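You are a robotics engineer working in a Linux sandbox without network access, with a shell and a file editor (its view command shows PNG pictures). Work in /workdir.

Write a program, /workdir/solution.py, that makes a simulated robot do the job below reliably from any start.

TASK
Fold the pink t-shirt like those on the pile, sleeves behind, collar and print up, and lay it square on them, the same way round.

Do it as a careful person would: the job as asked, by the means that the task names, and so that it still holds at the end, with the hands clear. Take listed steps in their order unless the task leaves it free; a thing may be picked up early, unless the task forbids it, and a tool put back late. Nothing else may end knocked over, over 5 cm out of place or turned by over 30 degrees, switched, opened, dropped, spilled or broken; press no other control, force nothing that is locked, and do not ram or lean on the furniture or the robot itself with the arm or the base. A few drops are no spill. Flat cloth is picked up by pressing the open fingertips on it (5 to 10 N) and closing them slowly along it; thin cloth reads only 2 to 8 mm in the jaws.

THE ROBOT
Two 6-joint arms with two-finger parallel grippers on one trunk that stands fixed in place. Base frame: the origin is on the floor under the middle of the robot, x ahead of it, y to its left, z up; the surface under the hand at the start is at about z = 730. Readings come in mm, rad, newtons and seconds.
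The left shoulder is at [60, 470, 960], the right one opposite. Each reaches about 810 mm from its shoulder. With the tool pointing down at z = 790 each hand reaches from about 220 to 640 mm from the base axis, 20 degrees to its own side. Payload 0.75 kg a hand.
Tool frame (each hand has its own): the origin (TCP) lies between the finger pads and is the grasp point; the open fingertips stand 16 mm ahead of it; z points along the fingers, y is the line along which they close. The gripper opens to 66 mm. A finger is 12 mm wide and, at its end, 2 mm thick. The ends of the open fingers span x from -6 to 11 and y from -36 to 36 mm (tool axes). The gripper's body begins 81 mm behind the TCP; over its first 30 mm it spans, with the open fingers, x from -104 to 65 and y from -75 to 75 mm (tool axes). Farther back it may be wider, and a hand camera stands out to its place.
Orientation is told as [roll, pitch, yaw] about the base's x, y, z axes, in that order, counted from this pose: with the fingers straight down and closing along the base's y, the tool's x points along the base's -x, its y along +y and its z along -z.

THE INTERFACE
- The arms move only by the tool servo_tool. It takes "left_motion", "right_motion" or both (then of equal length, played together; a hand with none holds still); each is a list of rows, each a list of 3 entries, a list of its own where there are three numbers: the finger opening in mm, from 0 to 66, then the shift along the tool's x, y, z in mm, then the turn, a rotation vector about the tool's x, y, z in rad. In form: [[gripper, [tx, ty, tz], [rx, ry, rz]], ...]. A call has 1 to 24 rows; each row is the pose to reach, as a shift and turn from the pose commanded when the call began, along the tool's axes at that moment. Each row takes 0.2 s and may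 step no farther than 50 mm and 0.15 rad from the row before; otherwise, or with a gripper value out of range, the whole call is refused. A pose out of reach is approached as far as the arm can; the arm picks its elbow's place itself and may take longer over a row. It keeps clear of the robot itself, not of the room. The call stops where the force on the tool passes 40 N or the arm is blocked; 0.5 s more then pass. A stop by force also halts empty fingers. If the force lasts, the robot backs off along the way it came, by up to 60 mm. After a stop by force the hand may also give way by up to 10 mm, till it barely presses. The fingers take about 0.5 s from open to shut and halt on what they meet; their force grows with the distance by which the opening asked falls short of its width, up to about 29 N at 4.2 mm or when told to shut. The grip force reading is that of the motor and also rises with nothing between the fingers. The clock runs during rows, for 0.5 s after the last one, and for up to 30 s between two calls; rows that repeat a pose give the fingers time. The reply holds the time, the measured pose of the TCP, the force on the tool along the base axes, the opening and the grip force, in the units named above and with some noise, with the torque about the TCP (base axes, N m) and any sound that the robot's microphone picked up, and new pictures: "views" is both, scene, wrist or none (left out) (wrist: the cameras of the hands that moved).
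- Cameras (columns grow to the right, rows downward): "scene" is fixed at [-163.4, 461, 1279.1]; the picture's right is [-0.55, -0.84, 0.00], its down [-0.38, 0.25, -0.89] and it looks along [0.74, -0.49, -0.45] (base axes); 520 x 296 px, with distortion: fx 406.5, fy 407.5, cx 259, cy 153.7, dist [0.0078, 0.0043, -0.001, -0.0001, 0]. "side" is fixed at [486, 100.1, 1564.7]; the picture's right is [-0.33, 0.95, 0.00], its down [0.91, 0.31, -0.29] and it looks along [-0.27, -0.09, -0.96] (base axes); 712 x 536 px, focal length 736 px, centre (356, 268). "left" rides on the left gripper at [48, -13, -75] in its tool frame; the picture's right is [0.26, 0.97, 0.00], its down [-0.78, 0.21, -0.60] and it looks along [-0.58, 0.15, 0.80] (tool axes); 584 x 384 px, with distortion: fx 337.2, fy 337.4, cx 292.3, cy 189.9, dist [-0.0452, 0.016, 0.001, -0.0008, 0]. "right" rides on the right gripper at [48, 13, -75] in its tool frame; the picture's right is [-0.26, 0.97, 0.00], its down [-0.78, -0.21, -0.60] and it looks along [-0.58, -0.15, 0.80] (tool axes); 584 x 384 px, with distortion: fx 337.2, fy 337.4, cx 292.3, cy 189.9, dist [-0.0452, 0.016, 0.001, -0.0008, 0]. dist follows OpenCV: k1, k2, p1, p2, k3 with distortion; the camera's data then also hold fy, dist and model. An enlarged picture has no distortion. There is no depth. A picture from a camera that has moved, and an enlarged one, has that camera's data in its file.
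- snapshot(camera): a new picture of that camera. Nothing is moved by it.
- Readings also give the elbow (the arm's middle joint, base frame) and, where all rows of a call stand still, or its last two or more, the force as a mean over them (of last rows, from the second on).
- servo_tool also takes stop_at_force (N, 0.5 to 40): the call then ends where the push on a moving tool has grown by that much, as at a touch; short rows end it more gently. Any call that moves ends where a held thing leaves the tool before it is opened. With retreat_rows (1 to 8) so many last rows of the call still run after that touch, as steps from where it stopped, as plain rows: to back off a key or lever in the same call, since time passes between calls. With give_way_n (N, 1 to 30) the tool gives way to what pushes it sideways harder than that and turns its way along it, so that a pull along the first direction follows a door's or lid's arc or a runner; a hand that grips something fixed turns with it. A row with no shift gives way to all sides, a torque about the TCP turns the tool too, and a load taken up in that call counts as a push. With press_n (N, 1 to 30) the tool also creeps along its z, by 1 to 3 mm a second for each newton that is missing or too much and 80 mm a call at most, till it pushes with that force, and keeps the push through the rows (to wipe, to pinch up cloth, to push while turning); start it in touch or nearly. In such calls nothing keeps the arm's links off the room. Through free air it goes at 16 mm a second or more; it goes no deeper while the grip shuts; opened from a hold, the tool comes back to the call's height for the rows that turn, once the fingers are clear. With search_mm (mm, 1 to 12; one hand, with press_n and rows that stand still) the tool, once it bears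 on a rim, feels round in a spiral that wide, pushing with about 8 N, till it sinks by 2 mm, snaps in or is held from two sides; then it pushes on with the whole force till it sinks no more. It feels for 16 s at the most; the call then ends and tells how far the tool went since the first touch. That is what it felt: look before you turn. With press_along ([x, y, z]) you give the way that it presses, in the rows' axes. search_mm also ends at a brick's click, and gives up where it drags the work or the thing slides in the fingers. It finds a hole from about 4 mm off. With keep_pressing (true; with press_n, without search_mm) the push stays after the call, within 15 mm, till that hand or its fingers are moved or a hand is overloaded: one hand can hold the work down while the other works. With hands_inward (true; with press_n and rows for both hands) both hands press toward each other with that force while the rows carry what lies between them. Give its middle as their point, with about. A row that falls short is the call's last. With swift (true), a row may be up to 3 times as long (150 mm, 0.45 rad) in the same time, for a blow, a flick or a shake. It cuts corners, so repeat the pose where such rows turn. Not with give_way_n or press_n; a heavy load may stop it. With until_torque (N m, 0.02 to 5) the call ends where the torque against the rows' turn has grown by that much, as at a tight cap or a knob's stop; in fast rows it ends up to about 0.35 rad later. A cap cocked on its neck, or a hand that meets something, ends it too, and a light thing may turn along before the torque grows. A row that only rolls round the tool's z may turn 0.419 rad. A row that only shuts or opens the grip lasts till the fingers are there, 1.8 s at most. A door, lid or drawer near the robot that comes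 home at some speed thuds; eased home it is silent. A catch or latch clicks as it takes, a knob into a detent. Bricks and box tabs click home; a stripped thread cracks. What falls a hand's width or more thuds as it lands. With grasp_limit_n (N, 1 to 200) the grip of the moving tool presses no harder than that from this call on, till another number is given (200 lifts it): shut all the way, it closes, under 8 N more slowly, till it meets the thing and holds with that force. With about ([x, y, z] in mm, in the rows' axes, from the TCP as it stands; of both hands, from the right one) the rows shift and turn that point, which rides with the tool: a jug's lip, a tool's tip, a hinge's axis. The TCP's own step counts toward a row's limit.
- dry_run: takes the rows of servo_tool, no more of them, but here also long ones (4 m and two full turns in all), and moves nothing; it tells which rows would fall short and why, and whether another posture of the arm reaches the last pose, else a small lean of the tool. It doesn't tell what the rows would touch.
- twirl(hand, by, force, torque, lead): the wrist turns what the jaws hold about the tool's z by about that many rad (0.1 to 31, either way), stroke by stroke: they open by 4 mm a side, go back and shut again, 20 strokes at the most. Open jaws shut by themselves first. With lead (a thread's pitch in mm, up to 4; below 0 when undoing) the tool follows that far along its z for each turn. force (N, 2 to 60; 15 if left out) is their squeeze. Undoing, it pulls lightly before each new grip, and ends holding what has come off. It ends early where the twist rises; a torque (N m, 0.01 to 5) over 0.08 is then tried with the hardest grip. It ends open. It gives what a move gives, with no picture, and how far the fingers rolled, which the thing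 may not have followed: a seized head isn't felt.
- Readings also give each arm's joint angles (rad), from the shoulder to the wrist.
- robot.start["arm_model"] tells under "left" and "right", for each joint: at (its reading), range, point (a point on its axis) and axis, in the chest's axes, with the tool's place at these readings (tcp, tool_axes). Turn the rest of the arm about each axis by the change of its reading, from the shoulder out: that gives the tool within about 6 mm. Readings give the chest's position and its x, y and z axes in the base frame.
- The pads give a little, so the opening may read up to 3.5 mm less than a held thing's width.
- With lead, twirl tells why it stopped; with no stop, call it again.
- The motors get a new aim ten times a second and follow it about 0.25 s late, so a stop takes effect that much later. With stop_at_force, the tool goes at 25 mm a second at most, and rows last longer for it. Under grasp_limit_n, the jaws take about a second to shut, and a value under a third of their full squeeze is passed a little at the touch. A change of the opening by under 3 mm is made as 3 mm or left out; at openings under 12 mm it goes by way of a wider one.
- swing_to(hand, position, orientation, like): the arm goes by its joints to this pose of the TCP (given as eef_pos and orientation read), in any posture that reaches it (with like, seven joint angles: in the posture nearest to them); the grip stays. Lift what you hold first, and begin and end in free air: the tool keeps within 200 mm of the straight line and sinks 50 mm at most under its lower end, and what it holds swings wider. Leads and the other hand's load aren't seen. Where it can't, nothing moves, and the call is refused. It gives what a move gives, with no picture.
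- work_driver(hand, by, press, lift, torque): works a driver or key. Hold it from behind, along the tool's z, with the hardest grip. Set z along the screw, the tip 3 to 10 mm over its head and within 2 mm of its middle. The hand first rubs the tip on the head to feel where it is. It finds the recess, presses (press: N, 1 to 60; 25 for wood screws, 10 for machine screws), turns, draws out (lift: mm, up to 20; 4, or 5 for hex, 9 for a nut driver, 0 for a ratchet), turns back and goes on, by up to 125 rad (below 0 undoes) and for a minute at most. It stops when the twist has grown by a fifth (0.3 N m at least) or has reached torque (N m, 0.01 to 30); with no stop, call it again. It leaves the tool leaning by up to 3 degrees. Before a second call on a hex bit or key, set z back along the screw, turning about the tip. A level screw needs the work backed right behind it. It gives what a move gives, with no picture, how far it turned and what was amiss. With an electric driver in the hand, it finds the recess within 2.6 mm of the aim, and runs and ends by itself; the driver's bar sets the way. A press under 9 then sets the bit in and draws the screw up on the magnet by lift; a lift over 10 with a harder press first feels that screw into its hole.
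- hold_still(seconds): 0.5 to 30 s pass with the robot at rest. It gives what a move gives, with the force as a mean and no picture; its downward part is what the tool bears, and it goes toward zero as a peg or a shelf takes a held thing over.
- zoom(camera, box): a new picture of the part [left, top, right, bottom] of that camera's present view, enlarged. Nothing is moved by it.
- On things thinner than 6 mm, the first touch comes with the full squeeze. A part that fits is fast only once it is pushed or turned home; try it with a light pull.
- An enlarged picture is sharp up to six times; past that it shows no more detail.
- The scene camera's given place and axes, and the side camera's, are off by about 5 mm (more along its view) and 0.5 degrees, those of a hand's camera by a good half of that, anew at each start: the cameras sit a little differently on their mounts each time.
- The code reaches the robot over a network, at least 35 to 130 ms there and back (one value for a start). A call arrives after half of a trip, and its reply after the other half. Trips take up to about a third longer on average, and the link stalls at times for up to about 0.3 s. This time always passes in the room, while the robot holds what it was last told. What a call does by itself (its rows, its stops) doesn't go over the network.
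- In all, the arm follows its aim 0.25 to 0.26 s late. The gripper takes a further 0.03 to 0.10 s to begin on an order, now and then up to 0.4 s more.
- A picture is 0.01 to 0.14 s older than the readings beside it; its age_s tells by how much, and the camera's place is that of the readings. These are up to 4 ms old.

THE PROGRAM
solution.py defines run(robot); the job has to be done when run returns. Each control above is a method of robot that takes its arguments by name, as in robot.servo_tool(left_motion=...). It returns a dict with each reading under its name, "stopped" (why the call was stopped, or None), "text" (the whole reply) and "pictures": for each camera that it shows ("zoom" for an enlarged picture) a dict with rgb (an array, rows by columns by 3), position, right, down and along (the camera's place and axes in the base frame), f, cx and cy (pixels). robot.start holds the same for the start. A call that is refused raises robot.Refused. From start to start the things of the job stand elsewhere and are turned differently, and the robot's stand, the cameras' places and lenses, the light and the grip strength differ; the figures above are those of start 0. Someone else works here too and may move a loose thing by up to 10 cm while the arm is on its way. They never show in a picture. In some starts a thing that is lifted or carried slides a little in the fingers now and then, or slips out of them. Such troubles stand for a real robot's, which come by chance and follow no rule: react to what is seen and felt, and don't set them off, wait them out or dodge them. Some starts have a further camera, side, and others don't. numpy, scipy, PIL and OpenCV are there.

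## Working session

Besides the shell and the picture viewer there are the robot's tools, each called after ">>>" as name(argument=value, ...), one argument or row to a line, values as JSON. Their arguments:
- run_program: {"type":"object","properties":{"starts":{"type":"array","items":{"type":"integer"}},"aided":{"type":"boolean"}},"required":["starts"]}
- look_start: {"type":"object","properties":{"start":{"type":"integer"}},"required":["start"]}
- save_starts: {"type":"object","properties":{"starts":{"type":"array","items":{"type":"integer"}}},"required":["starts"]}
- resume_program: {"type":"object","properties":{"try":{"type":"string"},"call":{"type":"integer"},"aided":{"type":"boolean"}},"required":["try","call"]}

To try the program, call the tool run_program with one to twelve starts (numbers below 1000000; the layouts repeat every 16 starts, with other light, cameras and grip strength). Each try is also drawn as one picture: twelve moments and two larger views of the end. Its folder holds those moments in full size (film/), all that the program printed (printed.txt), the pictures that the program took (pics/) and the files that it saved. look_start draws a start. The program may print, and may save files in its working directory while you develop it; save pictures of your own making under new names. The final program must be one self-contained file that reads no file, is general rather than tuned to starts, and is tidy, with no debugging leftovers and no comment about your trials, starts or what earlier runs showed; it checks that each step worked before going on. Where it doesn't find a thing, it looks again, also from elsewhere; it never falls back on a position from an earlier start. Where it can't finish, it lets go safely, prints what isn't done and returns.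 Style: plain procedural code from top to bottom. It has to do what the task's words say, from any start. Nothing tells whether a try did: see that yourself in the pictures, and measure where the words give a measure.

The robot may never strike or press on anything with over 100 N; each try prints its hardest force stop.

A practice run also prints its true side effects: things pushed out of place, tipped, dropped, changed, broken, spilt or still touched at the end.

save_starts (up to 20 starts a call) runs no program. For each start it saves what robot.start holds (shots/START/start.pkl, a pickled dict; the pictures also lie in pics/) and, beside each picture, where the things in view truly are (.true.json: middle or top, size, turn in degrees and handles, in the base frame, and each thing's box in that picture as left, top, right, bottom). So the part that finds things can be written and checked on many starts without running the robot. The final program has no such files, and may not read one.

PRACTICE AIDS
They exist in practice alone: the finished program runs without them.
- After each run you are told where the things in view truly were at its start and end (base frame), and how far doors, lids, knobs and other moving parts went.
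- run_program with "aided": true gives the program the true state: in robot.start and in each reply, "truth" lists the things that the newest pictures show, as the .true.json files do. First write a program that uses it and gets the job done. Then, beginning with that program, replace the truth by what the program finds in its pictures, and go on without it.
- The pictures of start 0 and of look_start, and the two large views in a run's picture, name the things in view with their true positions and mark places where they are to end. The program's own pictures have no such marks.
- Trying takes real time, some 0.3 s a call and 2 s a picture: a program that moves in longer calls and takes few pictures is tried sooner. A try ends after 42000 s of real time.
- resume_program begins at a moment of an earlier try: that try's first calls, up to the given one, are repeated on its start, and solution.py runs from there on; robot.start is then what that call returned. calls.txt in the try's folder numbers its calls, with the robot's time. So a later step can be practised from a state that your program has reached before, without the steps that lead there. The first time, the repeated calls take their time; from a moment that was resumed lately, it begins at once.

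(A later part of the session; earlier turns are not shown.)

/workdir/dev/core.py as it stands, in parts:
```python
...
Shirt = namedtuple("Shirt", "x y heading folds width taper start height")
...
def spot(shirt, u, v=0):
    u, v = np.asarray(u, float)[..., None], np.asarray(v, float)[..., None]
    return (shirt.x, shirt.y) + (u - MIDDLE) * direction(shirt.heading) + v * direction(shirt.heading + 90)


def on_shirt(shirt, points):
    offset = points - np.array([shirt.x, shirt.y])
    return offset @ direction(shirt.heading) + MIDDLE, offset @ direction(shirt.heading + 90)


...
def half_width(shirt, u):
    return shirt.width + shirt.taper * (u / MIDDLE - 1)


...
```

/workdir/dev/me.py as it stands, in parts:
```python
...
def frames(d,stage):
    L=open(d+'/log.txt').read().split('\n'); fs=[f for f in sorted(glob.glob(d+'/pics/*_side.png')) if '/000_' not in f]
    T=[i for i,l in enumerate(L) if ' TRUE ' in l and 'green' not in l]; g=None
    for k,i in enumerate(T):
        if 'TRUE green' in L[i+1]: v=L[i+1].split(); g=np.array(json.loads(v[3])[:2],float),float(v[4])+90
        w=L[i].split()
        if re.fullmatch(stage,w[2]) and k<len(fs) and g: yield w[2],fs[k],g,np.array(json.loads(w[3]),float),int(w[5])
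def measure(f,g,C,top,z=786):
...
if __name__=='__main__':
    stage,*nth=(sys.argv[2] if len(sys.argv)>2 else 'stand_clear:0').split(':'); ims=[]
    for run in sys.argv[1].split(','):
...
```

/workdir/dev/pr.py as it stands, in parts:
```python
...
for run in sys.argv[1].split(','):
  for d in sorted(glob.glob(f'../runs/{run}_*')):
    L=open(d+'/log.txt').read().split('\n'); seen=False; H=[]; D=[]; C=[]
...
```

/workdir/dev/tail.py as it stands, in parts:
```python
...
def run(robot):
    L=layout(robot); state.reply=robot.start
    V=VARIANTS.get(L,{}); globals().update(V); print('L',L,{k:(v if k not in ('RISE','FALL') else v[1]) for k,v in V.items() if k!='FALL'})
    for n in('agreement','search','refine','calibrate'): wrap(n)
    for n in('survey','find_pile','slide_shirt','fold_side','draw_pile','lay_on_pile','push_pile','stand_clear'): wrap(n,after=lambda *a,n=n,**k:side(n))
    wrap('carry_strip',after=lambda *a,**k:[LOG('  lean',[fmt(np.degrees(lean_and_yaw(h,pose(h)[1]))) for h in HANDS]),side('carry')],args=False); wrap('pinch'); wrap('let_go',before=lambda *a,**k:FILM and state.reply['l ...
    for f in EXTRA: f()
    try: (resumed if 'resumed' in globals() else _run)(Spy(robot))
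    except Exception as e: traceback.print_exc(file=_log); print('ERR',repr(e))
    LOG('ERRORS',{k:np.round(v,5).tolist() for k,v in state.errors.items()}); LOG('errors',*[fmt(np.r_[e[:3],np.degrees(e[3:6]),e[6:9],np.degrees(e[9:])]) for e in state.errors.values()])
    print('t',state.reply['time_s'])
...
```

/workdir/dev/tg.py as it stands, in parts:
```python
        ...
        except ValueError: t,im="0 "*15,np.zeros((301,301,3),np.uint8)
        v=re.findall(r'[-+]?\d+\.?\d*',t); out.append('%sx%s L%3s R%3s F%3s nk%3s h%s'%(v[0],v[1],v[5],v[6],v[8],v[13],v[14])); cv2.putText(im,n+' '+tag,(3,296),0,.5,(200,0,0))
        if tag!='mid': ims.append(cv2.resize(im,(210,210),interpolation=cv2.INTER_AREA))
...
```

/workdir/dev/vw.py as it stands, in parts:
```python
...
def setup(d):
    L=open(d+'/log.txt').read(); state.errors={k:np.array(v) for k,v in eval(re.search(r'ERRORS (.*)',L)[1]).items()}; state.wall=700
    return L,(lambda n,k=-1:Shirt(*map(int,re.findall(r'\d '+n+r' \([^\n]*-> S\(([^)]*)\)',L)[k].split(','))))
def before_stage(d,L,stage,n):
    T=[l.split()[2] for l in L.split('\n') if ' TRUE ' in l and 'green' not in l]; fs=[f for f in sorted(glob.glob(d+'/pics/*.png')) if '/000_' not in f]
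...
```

View /workdir/dev/a.png

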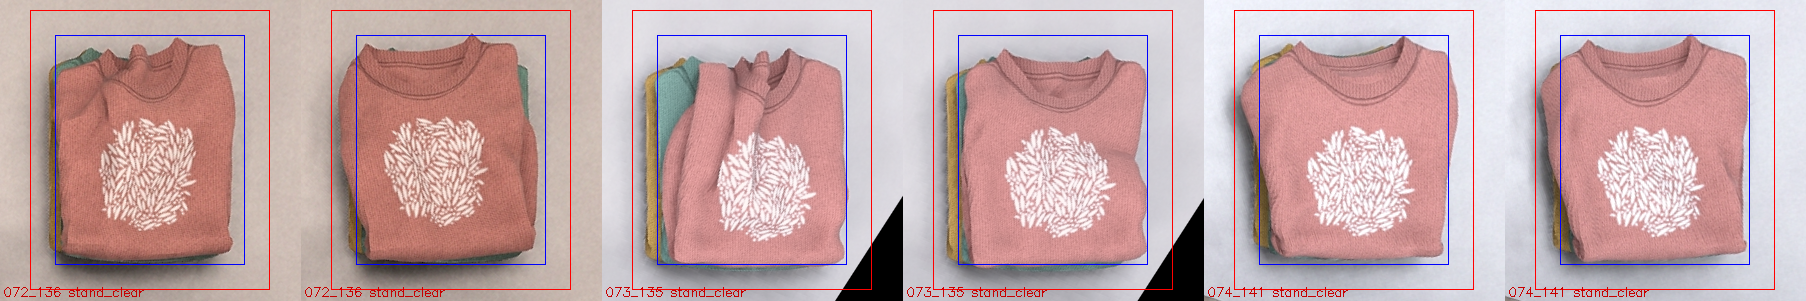

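```bash
cd /workdir/dev; for r in 072_start136 073_start135 074_start141; do grep " P l" ../runs/$r/log.txt | cut -c1-100; done; cat > of.py <<'E'
import sys,glob,re,numpy as np,core
from me import *
X=[];N=[]
for run in sys.argv[1].split(','):
  for d in sorted(glob.glob(f'../runs/{run}_*')):
    L=open(d+'/log.txt').read(); g=lambda n:core.Shirt(*map(int,re.findall(r'\d '+n+r' \([^\n]*-> S\(([^)]*)\)',L)[-1].split(',')))
    try: pile,p=g('draw_pile'),g('lay_on_pile'); F=list(frames(d,'stand_clear'))[0]; t,_=measure(*F[1:])
    except Exception: continue
    if 'CUT' in t: continue
    v=[float(x) for x in re.findall(r'[-+]?\d+\.?\d*',t)]
    X.append([core.on_shirt(pile,core.spot(p,400))[1],core.on_shirt(pile,core.spot(p,240))[1],core.half_width(p,400),v[5],v[6],v[13],v[0]]); N.append(d[8:].replace('start',''))
X=np.array(X); e=X[:,0]-(X[:,3]-X[:,4])/2; print(len(X),'mean',X.mean(0).round(1),'sd',X.std(0).round(1),'err %.1f±%.1f'%(e.mean(),e.std()),'vs neck %.1f±%.1f'%((X[:,0]-X[:,5]).mean(),(X[:,0]-X[:,5]).std()))
for i in np.argsort(X[:,0]):
    if abs(X[i,0]-2)>9 or max(X[i,3:5])>19 or abs(X[i,5])>22: print(N[i],'est %3.0f fold %3.0f hw %3.0f | L%+3.0f R%+3.0f neck %3.0f W%3.0f'%tuple(X[i]))
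E
python3 of.py 048,049,050,059,060,061
```

```text
174.6     . 3 P l[423,-78,788]w39.6/0F[-4,6,7] r[454,-160,790]w40.3/0F[-1,0,4]
176.3     . 6 P l[408,-44,782]w39.6/0F[2,-4,5] r[470,-198,785]w40.3/0F[1,1,1]
155.3     . 3 P l[425,-98,793]w40.0/0F[-1,1,4] r[453,-182,793]w40.0/0F[1,0,5]
157.1     . 6 P l[413,-66,786]w40.0/0F[5,-8,4] r[460,-213,789]w40.0/0F[-5,2,5]
178.0     . 3 P l[422,-81,791]w39.1/0F[-2,2,5] r[449,-165,786]w39.4/0F[0,0,4]
179.7     . 6 P l[407,-49,784]w39.1/1F[2,-6,4] r[463,-202,782]w39.4/0F[1,1,2]
60 mean [  0.7  -0.3  95.8   4.5   2.1  -6.  195.5] sd [ 7.   3.5  7.  11.2  7.5 12.2 12.5] err -0.5±4.7 vs neck 6.7±9.3
060_139 est -19 fold  -2 hw  74 | L-26 R +2 neck  -6 W165
059_132 est -10 fold  -4 hw  93 | L-14 R+14 neck -28 W190
061_140 est  -8 fold  -6 hw  98 | L +4 R +8 neck  -7 W201
050_124 est  -8 fold  -8 hw  97 | L -2 R +8 neck -23 W195
050_119 est  -4 fold   2 hw 106 | L+20 R+16 neck -24 W224
061_130 est  -3 fold  -3 hw 109 | L +6 R+22 neck -18 W217
060_136 est  -3 fold  -3 hw 102 | L+14 R +6 neck -29 W209
048_95 est  -2 fold  -5 hw 100 | L+12 R+12 neck -25 W213
049_113 est   2 fold   2 hw  99 | L+16 R -0 neck -28 W205
059_131 est   4 fold   1 hw 107 | L+22 R +6 neck  -5 W216
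061_141 est   5 fold   2 hw 100 | L+20 R +8 neck   2 W217
061_131 est  12 fold   1 hw 104 | L+24 R -8 neck  15 W204
050_129 est  13 fold  -6 hw 111 | L+32 R +2 neck   5 W222
060_132 est  17 fold   0 hw 100 | L+16 R -8 neck   3 W196
060_141 est  20 fold  -2 hw  84 | L+24 R-10 neck  19 W203
060_131 est  22 fold  -1 hw  98 | L+26 R-24 neck  38 W191
```

```bash
cd /workdir && ls dev | head -100 && wc -l dev/core.py solution.py && diff dev/core.py solution.py && echo same
```

```text
a.png
b.png
cal.py
cl.py
cloth.py
cm.py
cmp.py
cn.py
col.py
core.py
core_013.py
core_014.py
core_024.py
core_028.py
core_029.py
core_042.py
core_043.py
core_048.py
core_049.py
core_050.py
core_052.py
core_055.py
core_059.py
core_064.py
core_068.py
d.png
dv.py
e1.py
e2.py
e3.py
e4.py
e5.py
e6.py
e7.py
e8.py
ep.py
fake.py
fk.py
fl.pkl
fl.py
fp.py
fr15.pkl
fr19.pkl
ft.py
geo.py
gr.py
h1.py
held15.pkl
held18.pkl
hg.py
hp.py
hq.py
hs.npz
hs.py
jit.py
kin.py
lib0.py
lib1.py
lo.pkl
lo.py
lo2.py
log.txt
me.py
mk.sh
mont.py
nu.py
o15.txt
o19.txt
of.py
off.py
ov.py
ov_scene.png
ov_side.png
overview.py
packet0.pkl
packet1.pkl
packet2.pkl
pd.pkl
pd.py
pd2.pkl
pd2.py
pd3.py
pk.py
pl.py
pnp.json
pnp.py
pr.py
rc.py
rs.py
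s1.py
s10.py
s11.py
s2.py
s3.py
s4.py
s5.py
s6.py
s7.py
s8.py
s9.py
  928 dev/core.py
  928 solution.py
 1856 total
same
```

```bash
cd /workdir && sed -n 1,420p dev/core.py
```

```text
"""Fold the pink t-shirt like those on the pile and lay it square on them.

The shirt is turned across the table, both sides are folded under, and the
strip is lifted by its middle and laid on the pile, the hem half underneath.
That takes both hands, so the pile is drawn within their reach and then put back.

Lengths are in mm and headings in degrees. A place on a shirt is (u, v): u runs
from the hem to the collar and v to the left of the middle line.
"""
from collections import namedtuple
from types import SimpleNamespace

import cv2
import numpy as np
from scipy import ndimage, optimize
from scipy.spatial.transform import Rotation

HANDS = {"left": 1, "right": -1}
UP = np.array([0.0, 0.0, 1.0])
DOWNWARD = np.diag([-1.0, 1.0, -1.0])
TABLE = 730.0
PILE_HEIGHT = 42.0
OPEN = 66.0

# Corners of the gripper, from the fingertips in tool axes.
GRIPPER = np.array([(x, y, z) for x in (-28, 28) for y in (-75, 75) for z in (-97, -130)]
                   + [(x, y, z) for x, z in ((66, -92), (-104, -97), (-104, -135)) for y in (-22, 22)]
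                   + [(x, y, -55) for x in (-18, 22) for y in (-35, 35)], float)
LEANS = np.radians([(x, y, 0) for x in range(-70, 71, 5) for y in range(-70, 71, 5)])

# Likely errors of a camera (place, turn) and of its arm (place, joint angles).
CAMERA_ERRORS = np.r_[[3.0] * 3, [0.006] * 3]
ARM_ERRORS = np.r_[[5.0] * 3, np.radians([1, 1, 1, 3, 2.5, 3])]

# The shirt's outline, running on past the hem, and the middle and radius of its print.
LEFT_HALF = np.array([(-50, 166.5), (262, 167), (249, 204), (340, 258), (347, 252), (380, 200),
                      (409, 141), (438, 68), (449, 55), (437, 28), (434, 1)])
OUTLINE = np.vstack([LEFT_HALF, LEFT_HALF[::-1] * [1, -1]]).astype(np.float32)
OUTLINE_DISTANCE = np.array([[-cv2.pointPolygonTest(OUTLINE, (u, v), True) for v in range(0, 400, 2)] for u in range(-150, 600, 2)])
PRINT_U, PRINT_RADIUS = 290, 54
MIDDLE = 225
PACKET_MIDDLE = 337

CELL = 5
GRID = np.stack(np.meshgrid(np.arange(0, 850, CELL), np.arange(-850, 650, CELL), indexing="ij"), -1)

# For each side fold: the line's v at the hem and at the shoulder, and the hands' way from
# their highest point back to it, as (inward, upward). The second stays tauter, to spare the first.
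SIDE_FOLDS = ((70, 70, [(148, 163), (126, 121), (62, 46), (12, 17), (-16, 12)]),
              (75, 76, [(145, 158), (123, 116), (42, 54), (4, 24), (-8, 12)]))

# The fingers lean inward on the way up and down, which keeps the hanging flap from curling.
RISE_LEAN, FALL_LEAN = 35, 28

# The strip folds in half at this u, with the grip turned a little so that the halves hang in line.
# Tilting the hands after the pinch keeps its hanging sides folded; drawing each outward keeps it smooth.
HALF_FOLD, GRIP_TURN = 216, -4
PINCH_TILT, HANG_TILT, STRETCH = 36, 49, 2

# That fold's way down onto the pile, from the middle of its top, as (toward the collar, upward).
LANDING = ((147, 280), (77, 200), (-43, 70), (-91, 18))

# Where the strip and the pile lie for that step.
STRIP_PLACE, STRIP_HEADING = np.array([420.0, 118.0]), 5
PILE_PLACE, PILE_HEADING = np.array([390.0, -145.0]), 19

# A shirt lies with (MIDDLE, 0) at (x, y) and shows from u = start on. Of its sides, none, the left
# or both are folded, at v = width there and at v = width + taper at the collar.
Shirt = namedtuple("Shirt", "x y heading folds width taper start height")
FLAT = Shirt(450, 0, 0, 0, 89, 0, 0, 2)
FOLDED = Shirt(330, -400, 0, 2, 89, 0, MIDDLE, PILE_HEIGHT - 8)

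state = SimpleNamespace()


class Trouble(Exception):
    """A step didn't work."""


# ---------------------------------------------------------------- geometry

def direction(heading):
    angle = np.radians(heading)
    return np.stack([np.cos(angle), np.sin(angle)], -1)


def heading_of(vector):
    return np.degrees(np.arctan2(vector[1], vector[0]))


def wrapped(degrees):
    return (degrees + 180) % 360 - 180


def above(xy, height):
    xy = np.asarray(xy, float)
    return np.concatenate([xy, np.full(xy.shape[:-1] + (1,), TABLE + height)], -1)


def turned(vector):
    return Rotation.from_rotvec(vector).as_matrix()


def turn_between(a, b):
    return Rotation.from_matrix(a.T @ b).as_rotvec()


def tool_axes(yaw, tilt=0):
    """Fingers closing across yaw, their tips level and tilted toward it."""
    angles = np.stack(np.broadcast_arrays(yaw, -np.asarray(tilt)), -1)
    return Rotation.from_euler("ZY", angles, degrees=True).as_matrix() @ DOWNWARD


def lean_and_yaw(hand, tool):
    """A tool's lean from upright, and its yaw counted from the middle of the wrist's range."""
    axis = np.cross(-UP, tool[:, 2])
    lean = axis * np.arccos(np.clip(-tool[2, 2], -1, 1)) / (np.linalg.norm(axis) + 1e-9)
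    middle = -30 * HANDS[hand]
    return np.r_[lean, np.radians(middle + wrapped(heading_of(-turned(-lean) @ tool[:, 0]) - middle))]


def leaned(tool, heading, degrees):
    return turned(np.r_[direction(heading - 90), 0] * np.radians(degrees)) @ tool


def spot(shirt, u, v=0):
    u, v = np.asarray(u, float)[..., None], np.asarray(v, float)[..., None]
    return (shirt.x, shirt.y) + (u - MIDDLE) * direction(shirt.heading) + v * direction(shirt.heading + 90)


def on_shirt(shirt, points):
    offset = points - np.array([shirt.x, shirt.y])
    return offset @ direction(shirt.heading) + MIDDLE, offset @ direction(shirt.heading + 90)


def is_packet(shirt):
    return shirt.start > MIDDLE / 2


def middle_of(shirt):
    return spot(shirt, PACKET_MIDDLE if is_packet(shirt) else MIDDLE)


def placed(shirt, place, heading):
    """The same shirt with its middle at this place."""
    x, y = place - middle_of(shirt._replace(x=0, y=0, heading=heading))
    return shirt._replace(x=x, y=y, heading=heading)


def lies_at(shirt, place, heading, distance, turn):
    return np.linalg.norm(place - middle_of(shirt)) < distance and abs(wrapped(heading - shirt.heading)) < turn


def half_width(shirt, u):
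    return shirt.width + shirt.taper * (u / MIDDLE - 1)


def outside(shirt, points):
    """How far the points lie outside the shirt's outline; negative within it."""
    u, v = on_shirt(shirt, points)
    whole = ndimage.map_coordinates(OUTLINE_DISTANCE, [(u + 150) / 2, abs(v) / 2], order=1, mode="nearest")
    edge = half_width(shirt, u)
    return np.max([whole, shirt.start - u, v - edge, -v - edge][:2 + shirt.folds], 0)


def curve(corners, step):
    """Evenly spaced points along a line with rounded corners, eased at its ends."""
    points = np.array(corners, float)
    for _ in range(2):
        cuts = np.stack([0.75 * points[:-1] + 0.25 * points[1:], 0.25 * points[:-1] + 0.75 * points[1:]], 1)
        points = np.vstack([points[0], *cuts, points[-1]])
    length = np.r_[0, np.cumsum(np.linalg.norm(np.diff(points, axis=0), axis=1))]
    stops = eased(length[-1] / step) * length[-1]
    return np.stack([np.interp(stops, length, column) for column in points.T], 1)


def eased(steps):
    sizes = np.r_[0.5, np.ones(max(int(np.ceil(steps)) - 1, 0)), 0.5]
    return np.cumsum(sizes) / sizes.sum()


# ---------------------------------------------------------------- the arms

def arm(hand, tip, tool):
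    """Joint axes, points on them and joint angles for fingertip poses."""
    shoulder = np.array([60, 470 * HANDS[hand], 960.0])
    wrist = tip - 216 * tool[..., 2] - shoulder
    radius, span = np.hypot(wrist[..., 0], wrist[..., 1]), np.linalg.norm(wrist, axis=-1)
    bent = np.minimum(span, 604)
    slope = np.arctan2(radius, wrist[..., 2])
    upper = slope - np.arccos(np.clip((306 ** 2 + bent ** 2 - 300 ** 2) / (612 * bent), -1, 1))
    lower = slope + np.arccos(np.clip((300 ** 2 + bent ** 2 - 306 ** 2) / (600 * bent), -1, 1))
    outward = wrist * [1, 1, 0] / radius[..., None]
    elbow = 306 * (outward * np.sin(upper)[..., None] + UP * np.cos(upper)[..., None])
    forearm = outward * np.sin(lower)[..., None] + UP * np.cos(lower)[..., None]
    across = np.cross(UP, outward)
    hinge = np.cross(forearm, tool[..., 2])
    sine = np.linalg.norm(hinge, axis=-1)
    axes = (UP, across, across, forearm, hinge / (sine[..., None] + 1e-9), tool[..., 2])
    points = (0 * wrist, 0 * wrist, elbow, wrist, wrist, wrist)
    return SimpleNamespace(
        axes=np.stack(np.broadcast_arrays(*axes), -2), points=np.stack(points, -2) + shoulder, span=span, upper=upper,
        twist=np.arctan2((np.cross(across, hinge) * forearm).sum(-1), (across * hinge).sum(-1)),
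        bend=np.arctan2(sine, (forearm * tool[..., 2]).sum(-1)),
        roll=np.arctan2((hinge * tool[..., 0]).sum(-1), (hinge * tool[..., 1]).sum(-1)))


def strain(hand, tip, tool):
    """By about how many mm poses pass the arm's limits or near the trunk, wall or table."""
    joints = arm(hand, tip, tool)
    body = np.asarray(tip)[..., None, :] + np.einsum("...ij,kj->...ki", tool, GRIPPER)
    excess = np.broadcast_arrays(
        joints.span - 585, (joints.upper - 1.38) * 400, (0.3 - joints.bend) * 200, (joints.bend - 2.05) * 200,
        (abs(joints.twist) - 1.9) * 100, (abs(joints.roll) - 2.85) * 200,
        np.minimum(195 - body[..., 0], 850 - body[..., 2]).max(-1),
        body[..., 0].max(-1) - state.wall, TABLE + 15 - body[..., 2].min(-1), 0)
    return np.max(excess, 0)


def reading(hand):
    """The fingertips' place and the tool's axes as the motors tell them."""
    tool = Rotation.from_euler("xyz", state.reply[hand + "_orientation"]).as_matrix() @ DOWNWARD
    return np.array(state.reply[hand + "_eef_pos"]) + 16 * tool[:, 2], tool


def misreading(joints, tip, errors):
    """The shift and turn from a pose as read to the true one."""
    shift = errors[6:9] + errors[9:] @ np.cross(joints.axes, tip - joints.points)
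    return shift, turned(errors[9:] @ joints.axes)


def pose(hand):
    tip, tool = reading(hand)
    shift, turn = misreading(arm(hand, tip, tool), tip, state.errors[hand])
    return tip + shift, turn @ tool


def as_read(hand, tip, tool):
    read_tip, read_tool = tip, tool
    for _ in range(2):
        shift, turn = misreading(arm(hand, read_tip, read_tool), read_tip, state.errors[hand])
        read_tip, read_tool = tip - shift, turn.T @ tool
    return read_tip, read_tool


def play(paths, per_call=24, **options):
    """Take the hands along their lists of (fingertip place, tool axes, opening).

    Each call starts from the readings, so short calls keep closer to the path. A pose out of
    reach, cloth that slips or a hard touch while pressing may interrupt it a few times.
    """
    ahead = [{hand: (*as_read(hand, tip, tool), gap) for hand, (tip, tool, gap) in zip(paths, stop)}
             for stop in zip(*paths.values())]
    hitches = 0
    while ahead:
        begin = last = {hand: reading(hand) for hand in paths}
        rows, passed = [], []
        for index, stop in enumerate(ahead):
            moves = {hand: (stop[hand][0] - last[hand][0], turn_between(last[hand][1], stop[hand][1])) for hand in paths}
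            parts = 1 + int(max(max(np.linalg.norm(shift) / 47, np.linalg.norm(turn) / 0.148) for shift, turn in moves.values()))
            for share in np.arange(1, parts + 1) / parts:
                rows.append({hand: (last[hand][0] + shift * share, last[hand][1] @ turned(turn * share), stop[hand][2])
                             for hand, (shift, turn) in moves.items()})
                passed.append(index + (share == 1))
            last = stop
        rows = rows[:int(np.ceil(len(rows) / np.ceil(len(rows) / per_call)))]
        motions = {}
        for hand, (tip0, tool0) in begin.items():
            motions[hand + "_motion"] = [
                [float(gap), (tool0.T @ (tip - tip0 - 16 * (tool - tool0)[:, 2])).tolist(), turn_between(tool0, tool).tolist()]
                for tip, tool, gap in (row[hand] for row in rows)]
            state.gap[hand] = rows[-1][hand][2]
        state.reply = state.robot.servo_tool(views="none", **motions, **options)
        reached = passed[len(rows) - 1]
        if state.reply["stopped"] or "out of reach" in state.reply["text"]:
            struck = state.reply["stopped"] and "left the tool" not in state.reply["text"]
            hitches += 2 if struck else 1
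            if hitches > 4 or (struck and "press_n" not in options):
                raise Trouble("an arm was stopped on its way")
            misses = [sum(np.linalg.norm(row[hand][0] - reading(hand)[0]) + abs(row[hand][2] - state.reply[hand + "_grip_width"])
                          + 100 * np.linalg.norm(turn_between(row[hand][1], reading(hand)[1])) for hand in paths) for row in rows]
            reached = max(passed[int(np.argmin(misses))], 1)
        ahead = ahead[reached:]


def within_reach(hand, tips, tools):
    """The tools along a path, leaned smoothly and no more than reach and room demand."""
    size = (LEANS ** 2).sum(1)
    change = 12 * ((LEANS[:, None] - LEANS) ** 2).sum(-1)
    cost, came_from, leans = np.where(size == 0, 0, 1e9), [], turned(LEANS)
    for tip, tool in zip(tips, tools):
        total = cost + change
        came_from.append(total.argmin(1))
        cost = total.min(1) + size + strain(hand, tip, leans @ tool) ** 2 / 4
    chosen = [cost.argmin()]
    for earlier in came_from[:0:-1]:
        chosen.append(earlier[chosen[-1]])
    lean = LEANS[chosen[::-1]]
    lean[1:-1] = (lean[:-2] + 2 * lean[1:-1] + lean[2:]) / 4
    return turned(lean) @ np.array(tools)


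def follow(tips, tools=None, gap=None, per_call=24):
    """Take the fingertips along these points while the tools turn to the given axes."""
    paths = {}
    for hand, points in tips.items():
        now = pose(hand)[1]
        turns = np.linspace(lean_and_yaw(hand, now), lean_and_yaw(hand, tools[hand] if tools else now), len(points) + 1)[1:]
        wanted = turned(turns[:, :3]) @ tool_axes(np.degrees(turns[:, 3]))
        paths[hand] = [(tip, tool, state.gap[hand] if gap is None else gap)
                       for tip, tool in zip(points, within_reach(hand, points, wanted))]
    play(paths, per_call)


def move(goals, gap=None, step=42):
    """Take each hand straight to its (fingertip place, tool axes)."""
    now = {hand: pose(hand) for hand in goals}
    shares = eased(max(max(np.linalg.norm(tip - now[hand][0]) / step,
                           np.linalg.norm(lean_and_yaw(hand, tool) - lean_and_yaw(hand, now[hand][1])) / 0.135)
                       for hand, (tip, tool) in goals.items()))
    follow({hand: now[hand][0] + np.outer(shares, tip - now[hand][0]) for hand, (tip, _) in goals.items()},
           {hand: tool for hand, (_, tool) in goals.items()}, gap)


def shift_by(shifts, gap=None, step=25):
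    move({hand: (pose(hand)[0] + shift, pose(hand)[1]) for hand, shift in shifts.items()}, gap, step)


def set_fingers(hands, gaps, **options):
    play({hand: [(*pose(hand), gap) for gap in gaps] for hand in hands}, **options)


def level_tool(hand, xy, yaw, tilt=0):
    """Axes near these with which both fingertips can press on the table at xy."""
    turns, tilts = (grid.ravel() for grid in np.meshgrid(np.arange(-30, 31, 3), np.arange(-45, 46, 3)))
    tools = tool_axes(yaw + turns, tilts)
    return tools[np.argmin(strain(hand, above(xy, -15), tools) ** 2 + (turns / 15) ** 2 + ((tilts - tilt) / 30) ** 2)]


def hover(grips, gap, height=0):
    move({hand: (above(xy, height + 70), tool) for hand, (xy, tool) in grips.items()}, gap)


def descend(grips, gap, height):
    for clearance in (16, 0):
        play({hand: [(above(xy, height + clearance), tool, gap)] * 2 for hand, (xy, tool) in grips.items()})


def let_go(hands, gap=24):
    set_fingers(hands, [gap] * 2)
    shift_by({hand: 30 * UP - 40 * pose(hand)[1][:, 2] for hand in hands})


# ---------------------------------------------------------------- seeing

def describe(camera, picture):
    """Sort a picture's pixels into pink, green and those that the robot hides."""
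    lens = np.array([[picture["f"], 0, picture["cx"]], [0, picture.get("fy", picture["f"]), picture["cy"]], [0, 0, 1]])
    rgb = cv2.undistort(np.array(picture["rgb"], np.uint8), lens, np.array(picture.get("dist", [0] * 5), float))
    rgb = cv2.GaussianBlur(rgb.astype(np.float32), (0, 0), 0.8) + 4
    red, yellow, light = np.log(rgb[..., 0] / rgb[..., 1]), np.log(rgb[..., 1] / rgb[..., 2]), rgb.max(2)
    white = np.percentile(light, 90)
    grey = (np.hypot(red, yellow) < 0.16) & (light > 0.7 * white)
    if grey.mean() > 0.02:
        red, yellow = red - np.median(red[grey]), yellow - np.median(yellow[grey])
    hidden = light < 0.42 * white
    colours = {"pink": (red - 1.3 * np.maximum(yellow - 0.04, 0) > 0.13) & (yellow > -0.1) & ~hidden,
               "green": (red < -0.1) & (abs(yellow - 0.04) < 0.12) & ~hidden}
    view = SimpleNamespace(camera=camera, lens=lens, colours=colours, hidden=hidden, light=light,
                           position=np.array(picture["position"], float),
                           axes=np.array([picture["right"], picture["down"], picture["along"]], float).T)
    if camera in HANDS:
        view.tip, view.tool = reading(camera)
        view.joints = arm(camera, view.tip, view.tool)
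    return view


def take_views(cameras):
    views = []
    for camera in cameras:
        state.reply = {**state.reply, **state.robot.snapshot(camera=camera)}
        views.append(describe(camera, state.reply["pictures"][camera]))
    return views


def camera_place(view, errors):
    errors = errors[view.camera]
    axes = view.axes @ turned(errors[3:6])
    if view.camera not in HANDS:
        return view.position + errors[:3], axes
    shift, turn = misreading(view.joints, view.tip, errors)
    return view.tip + shift + turn @ (view.position + view.tool @ errors[:3] - view.tip), turn @ axes


def edge_rays(view, colour):
    """Rays, in the camera's axes, through the free edges of the large patches of a colour."""
    mask = cv2.morphologyEx(view.colours[colour].astype(np.uint8), cv2.MORPH_CLOSE, np.ones((3, 3), np.uint8))
    contours = [c[:, 0] for c in cv2.findContours(mask, cv2.RETR_EXTERNAL, cv2.CHAIN_APPROX_NONE)[0] if cv2.contourArea(c) > 300]
    pixels = np.vstack(contours + [np.zeros((0, 2), int)])
    solid = ndimage.binary_opening(view.hidden, np.ones((7, 7)))
    unsure = ndimage.binary_dilation(solid, np.ones((9, 9)), border_value=1)
    pixels = pixels[~unsure[pixels[:, 1], pixels[:, 0]]][::5]
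    return np.c_[pixels, np.ones(len(pixels))] @ np.linalg.inv(view.lens).T


def landing(view, rays, height, errors):
    """Where rays meet the level of the cloth, and how uncertain that is."""
    position, axes = camera_place(view, errors)
    rays = rays @ axes.T
    drop = np.maximum(-rays[:, 2], 0.05)
    depth = (position[2] - TABLE - height) / drop
    slant = np.hypot(rays[:, 0], rays[:, 1]) / drop
    return position[:2] + rays[:, :2] * depth[:, None], 1 + depth / view.lens[0, 0] * (1 + slant) / 2 + min(height, 6) * slant / 2


def read_off(view, image, points):
    """An image's values where the points appear in the view; 0 where they lie outside it."""
    position, axes = camera_place(view, state.errors)
    pixel = (points - position) @ axes @ view.lens.T
    pixel = np.where(pixel[..., 2:] > 1, pixel[..., :2] / np.maximum(pixel[..., 2:], 1), -9)
```

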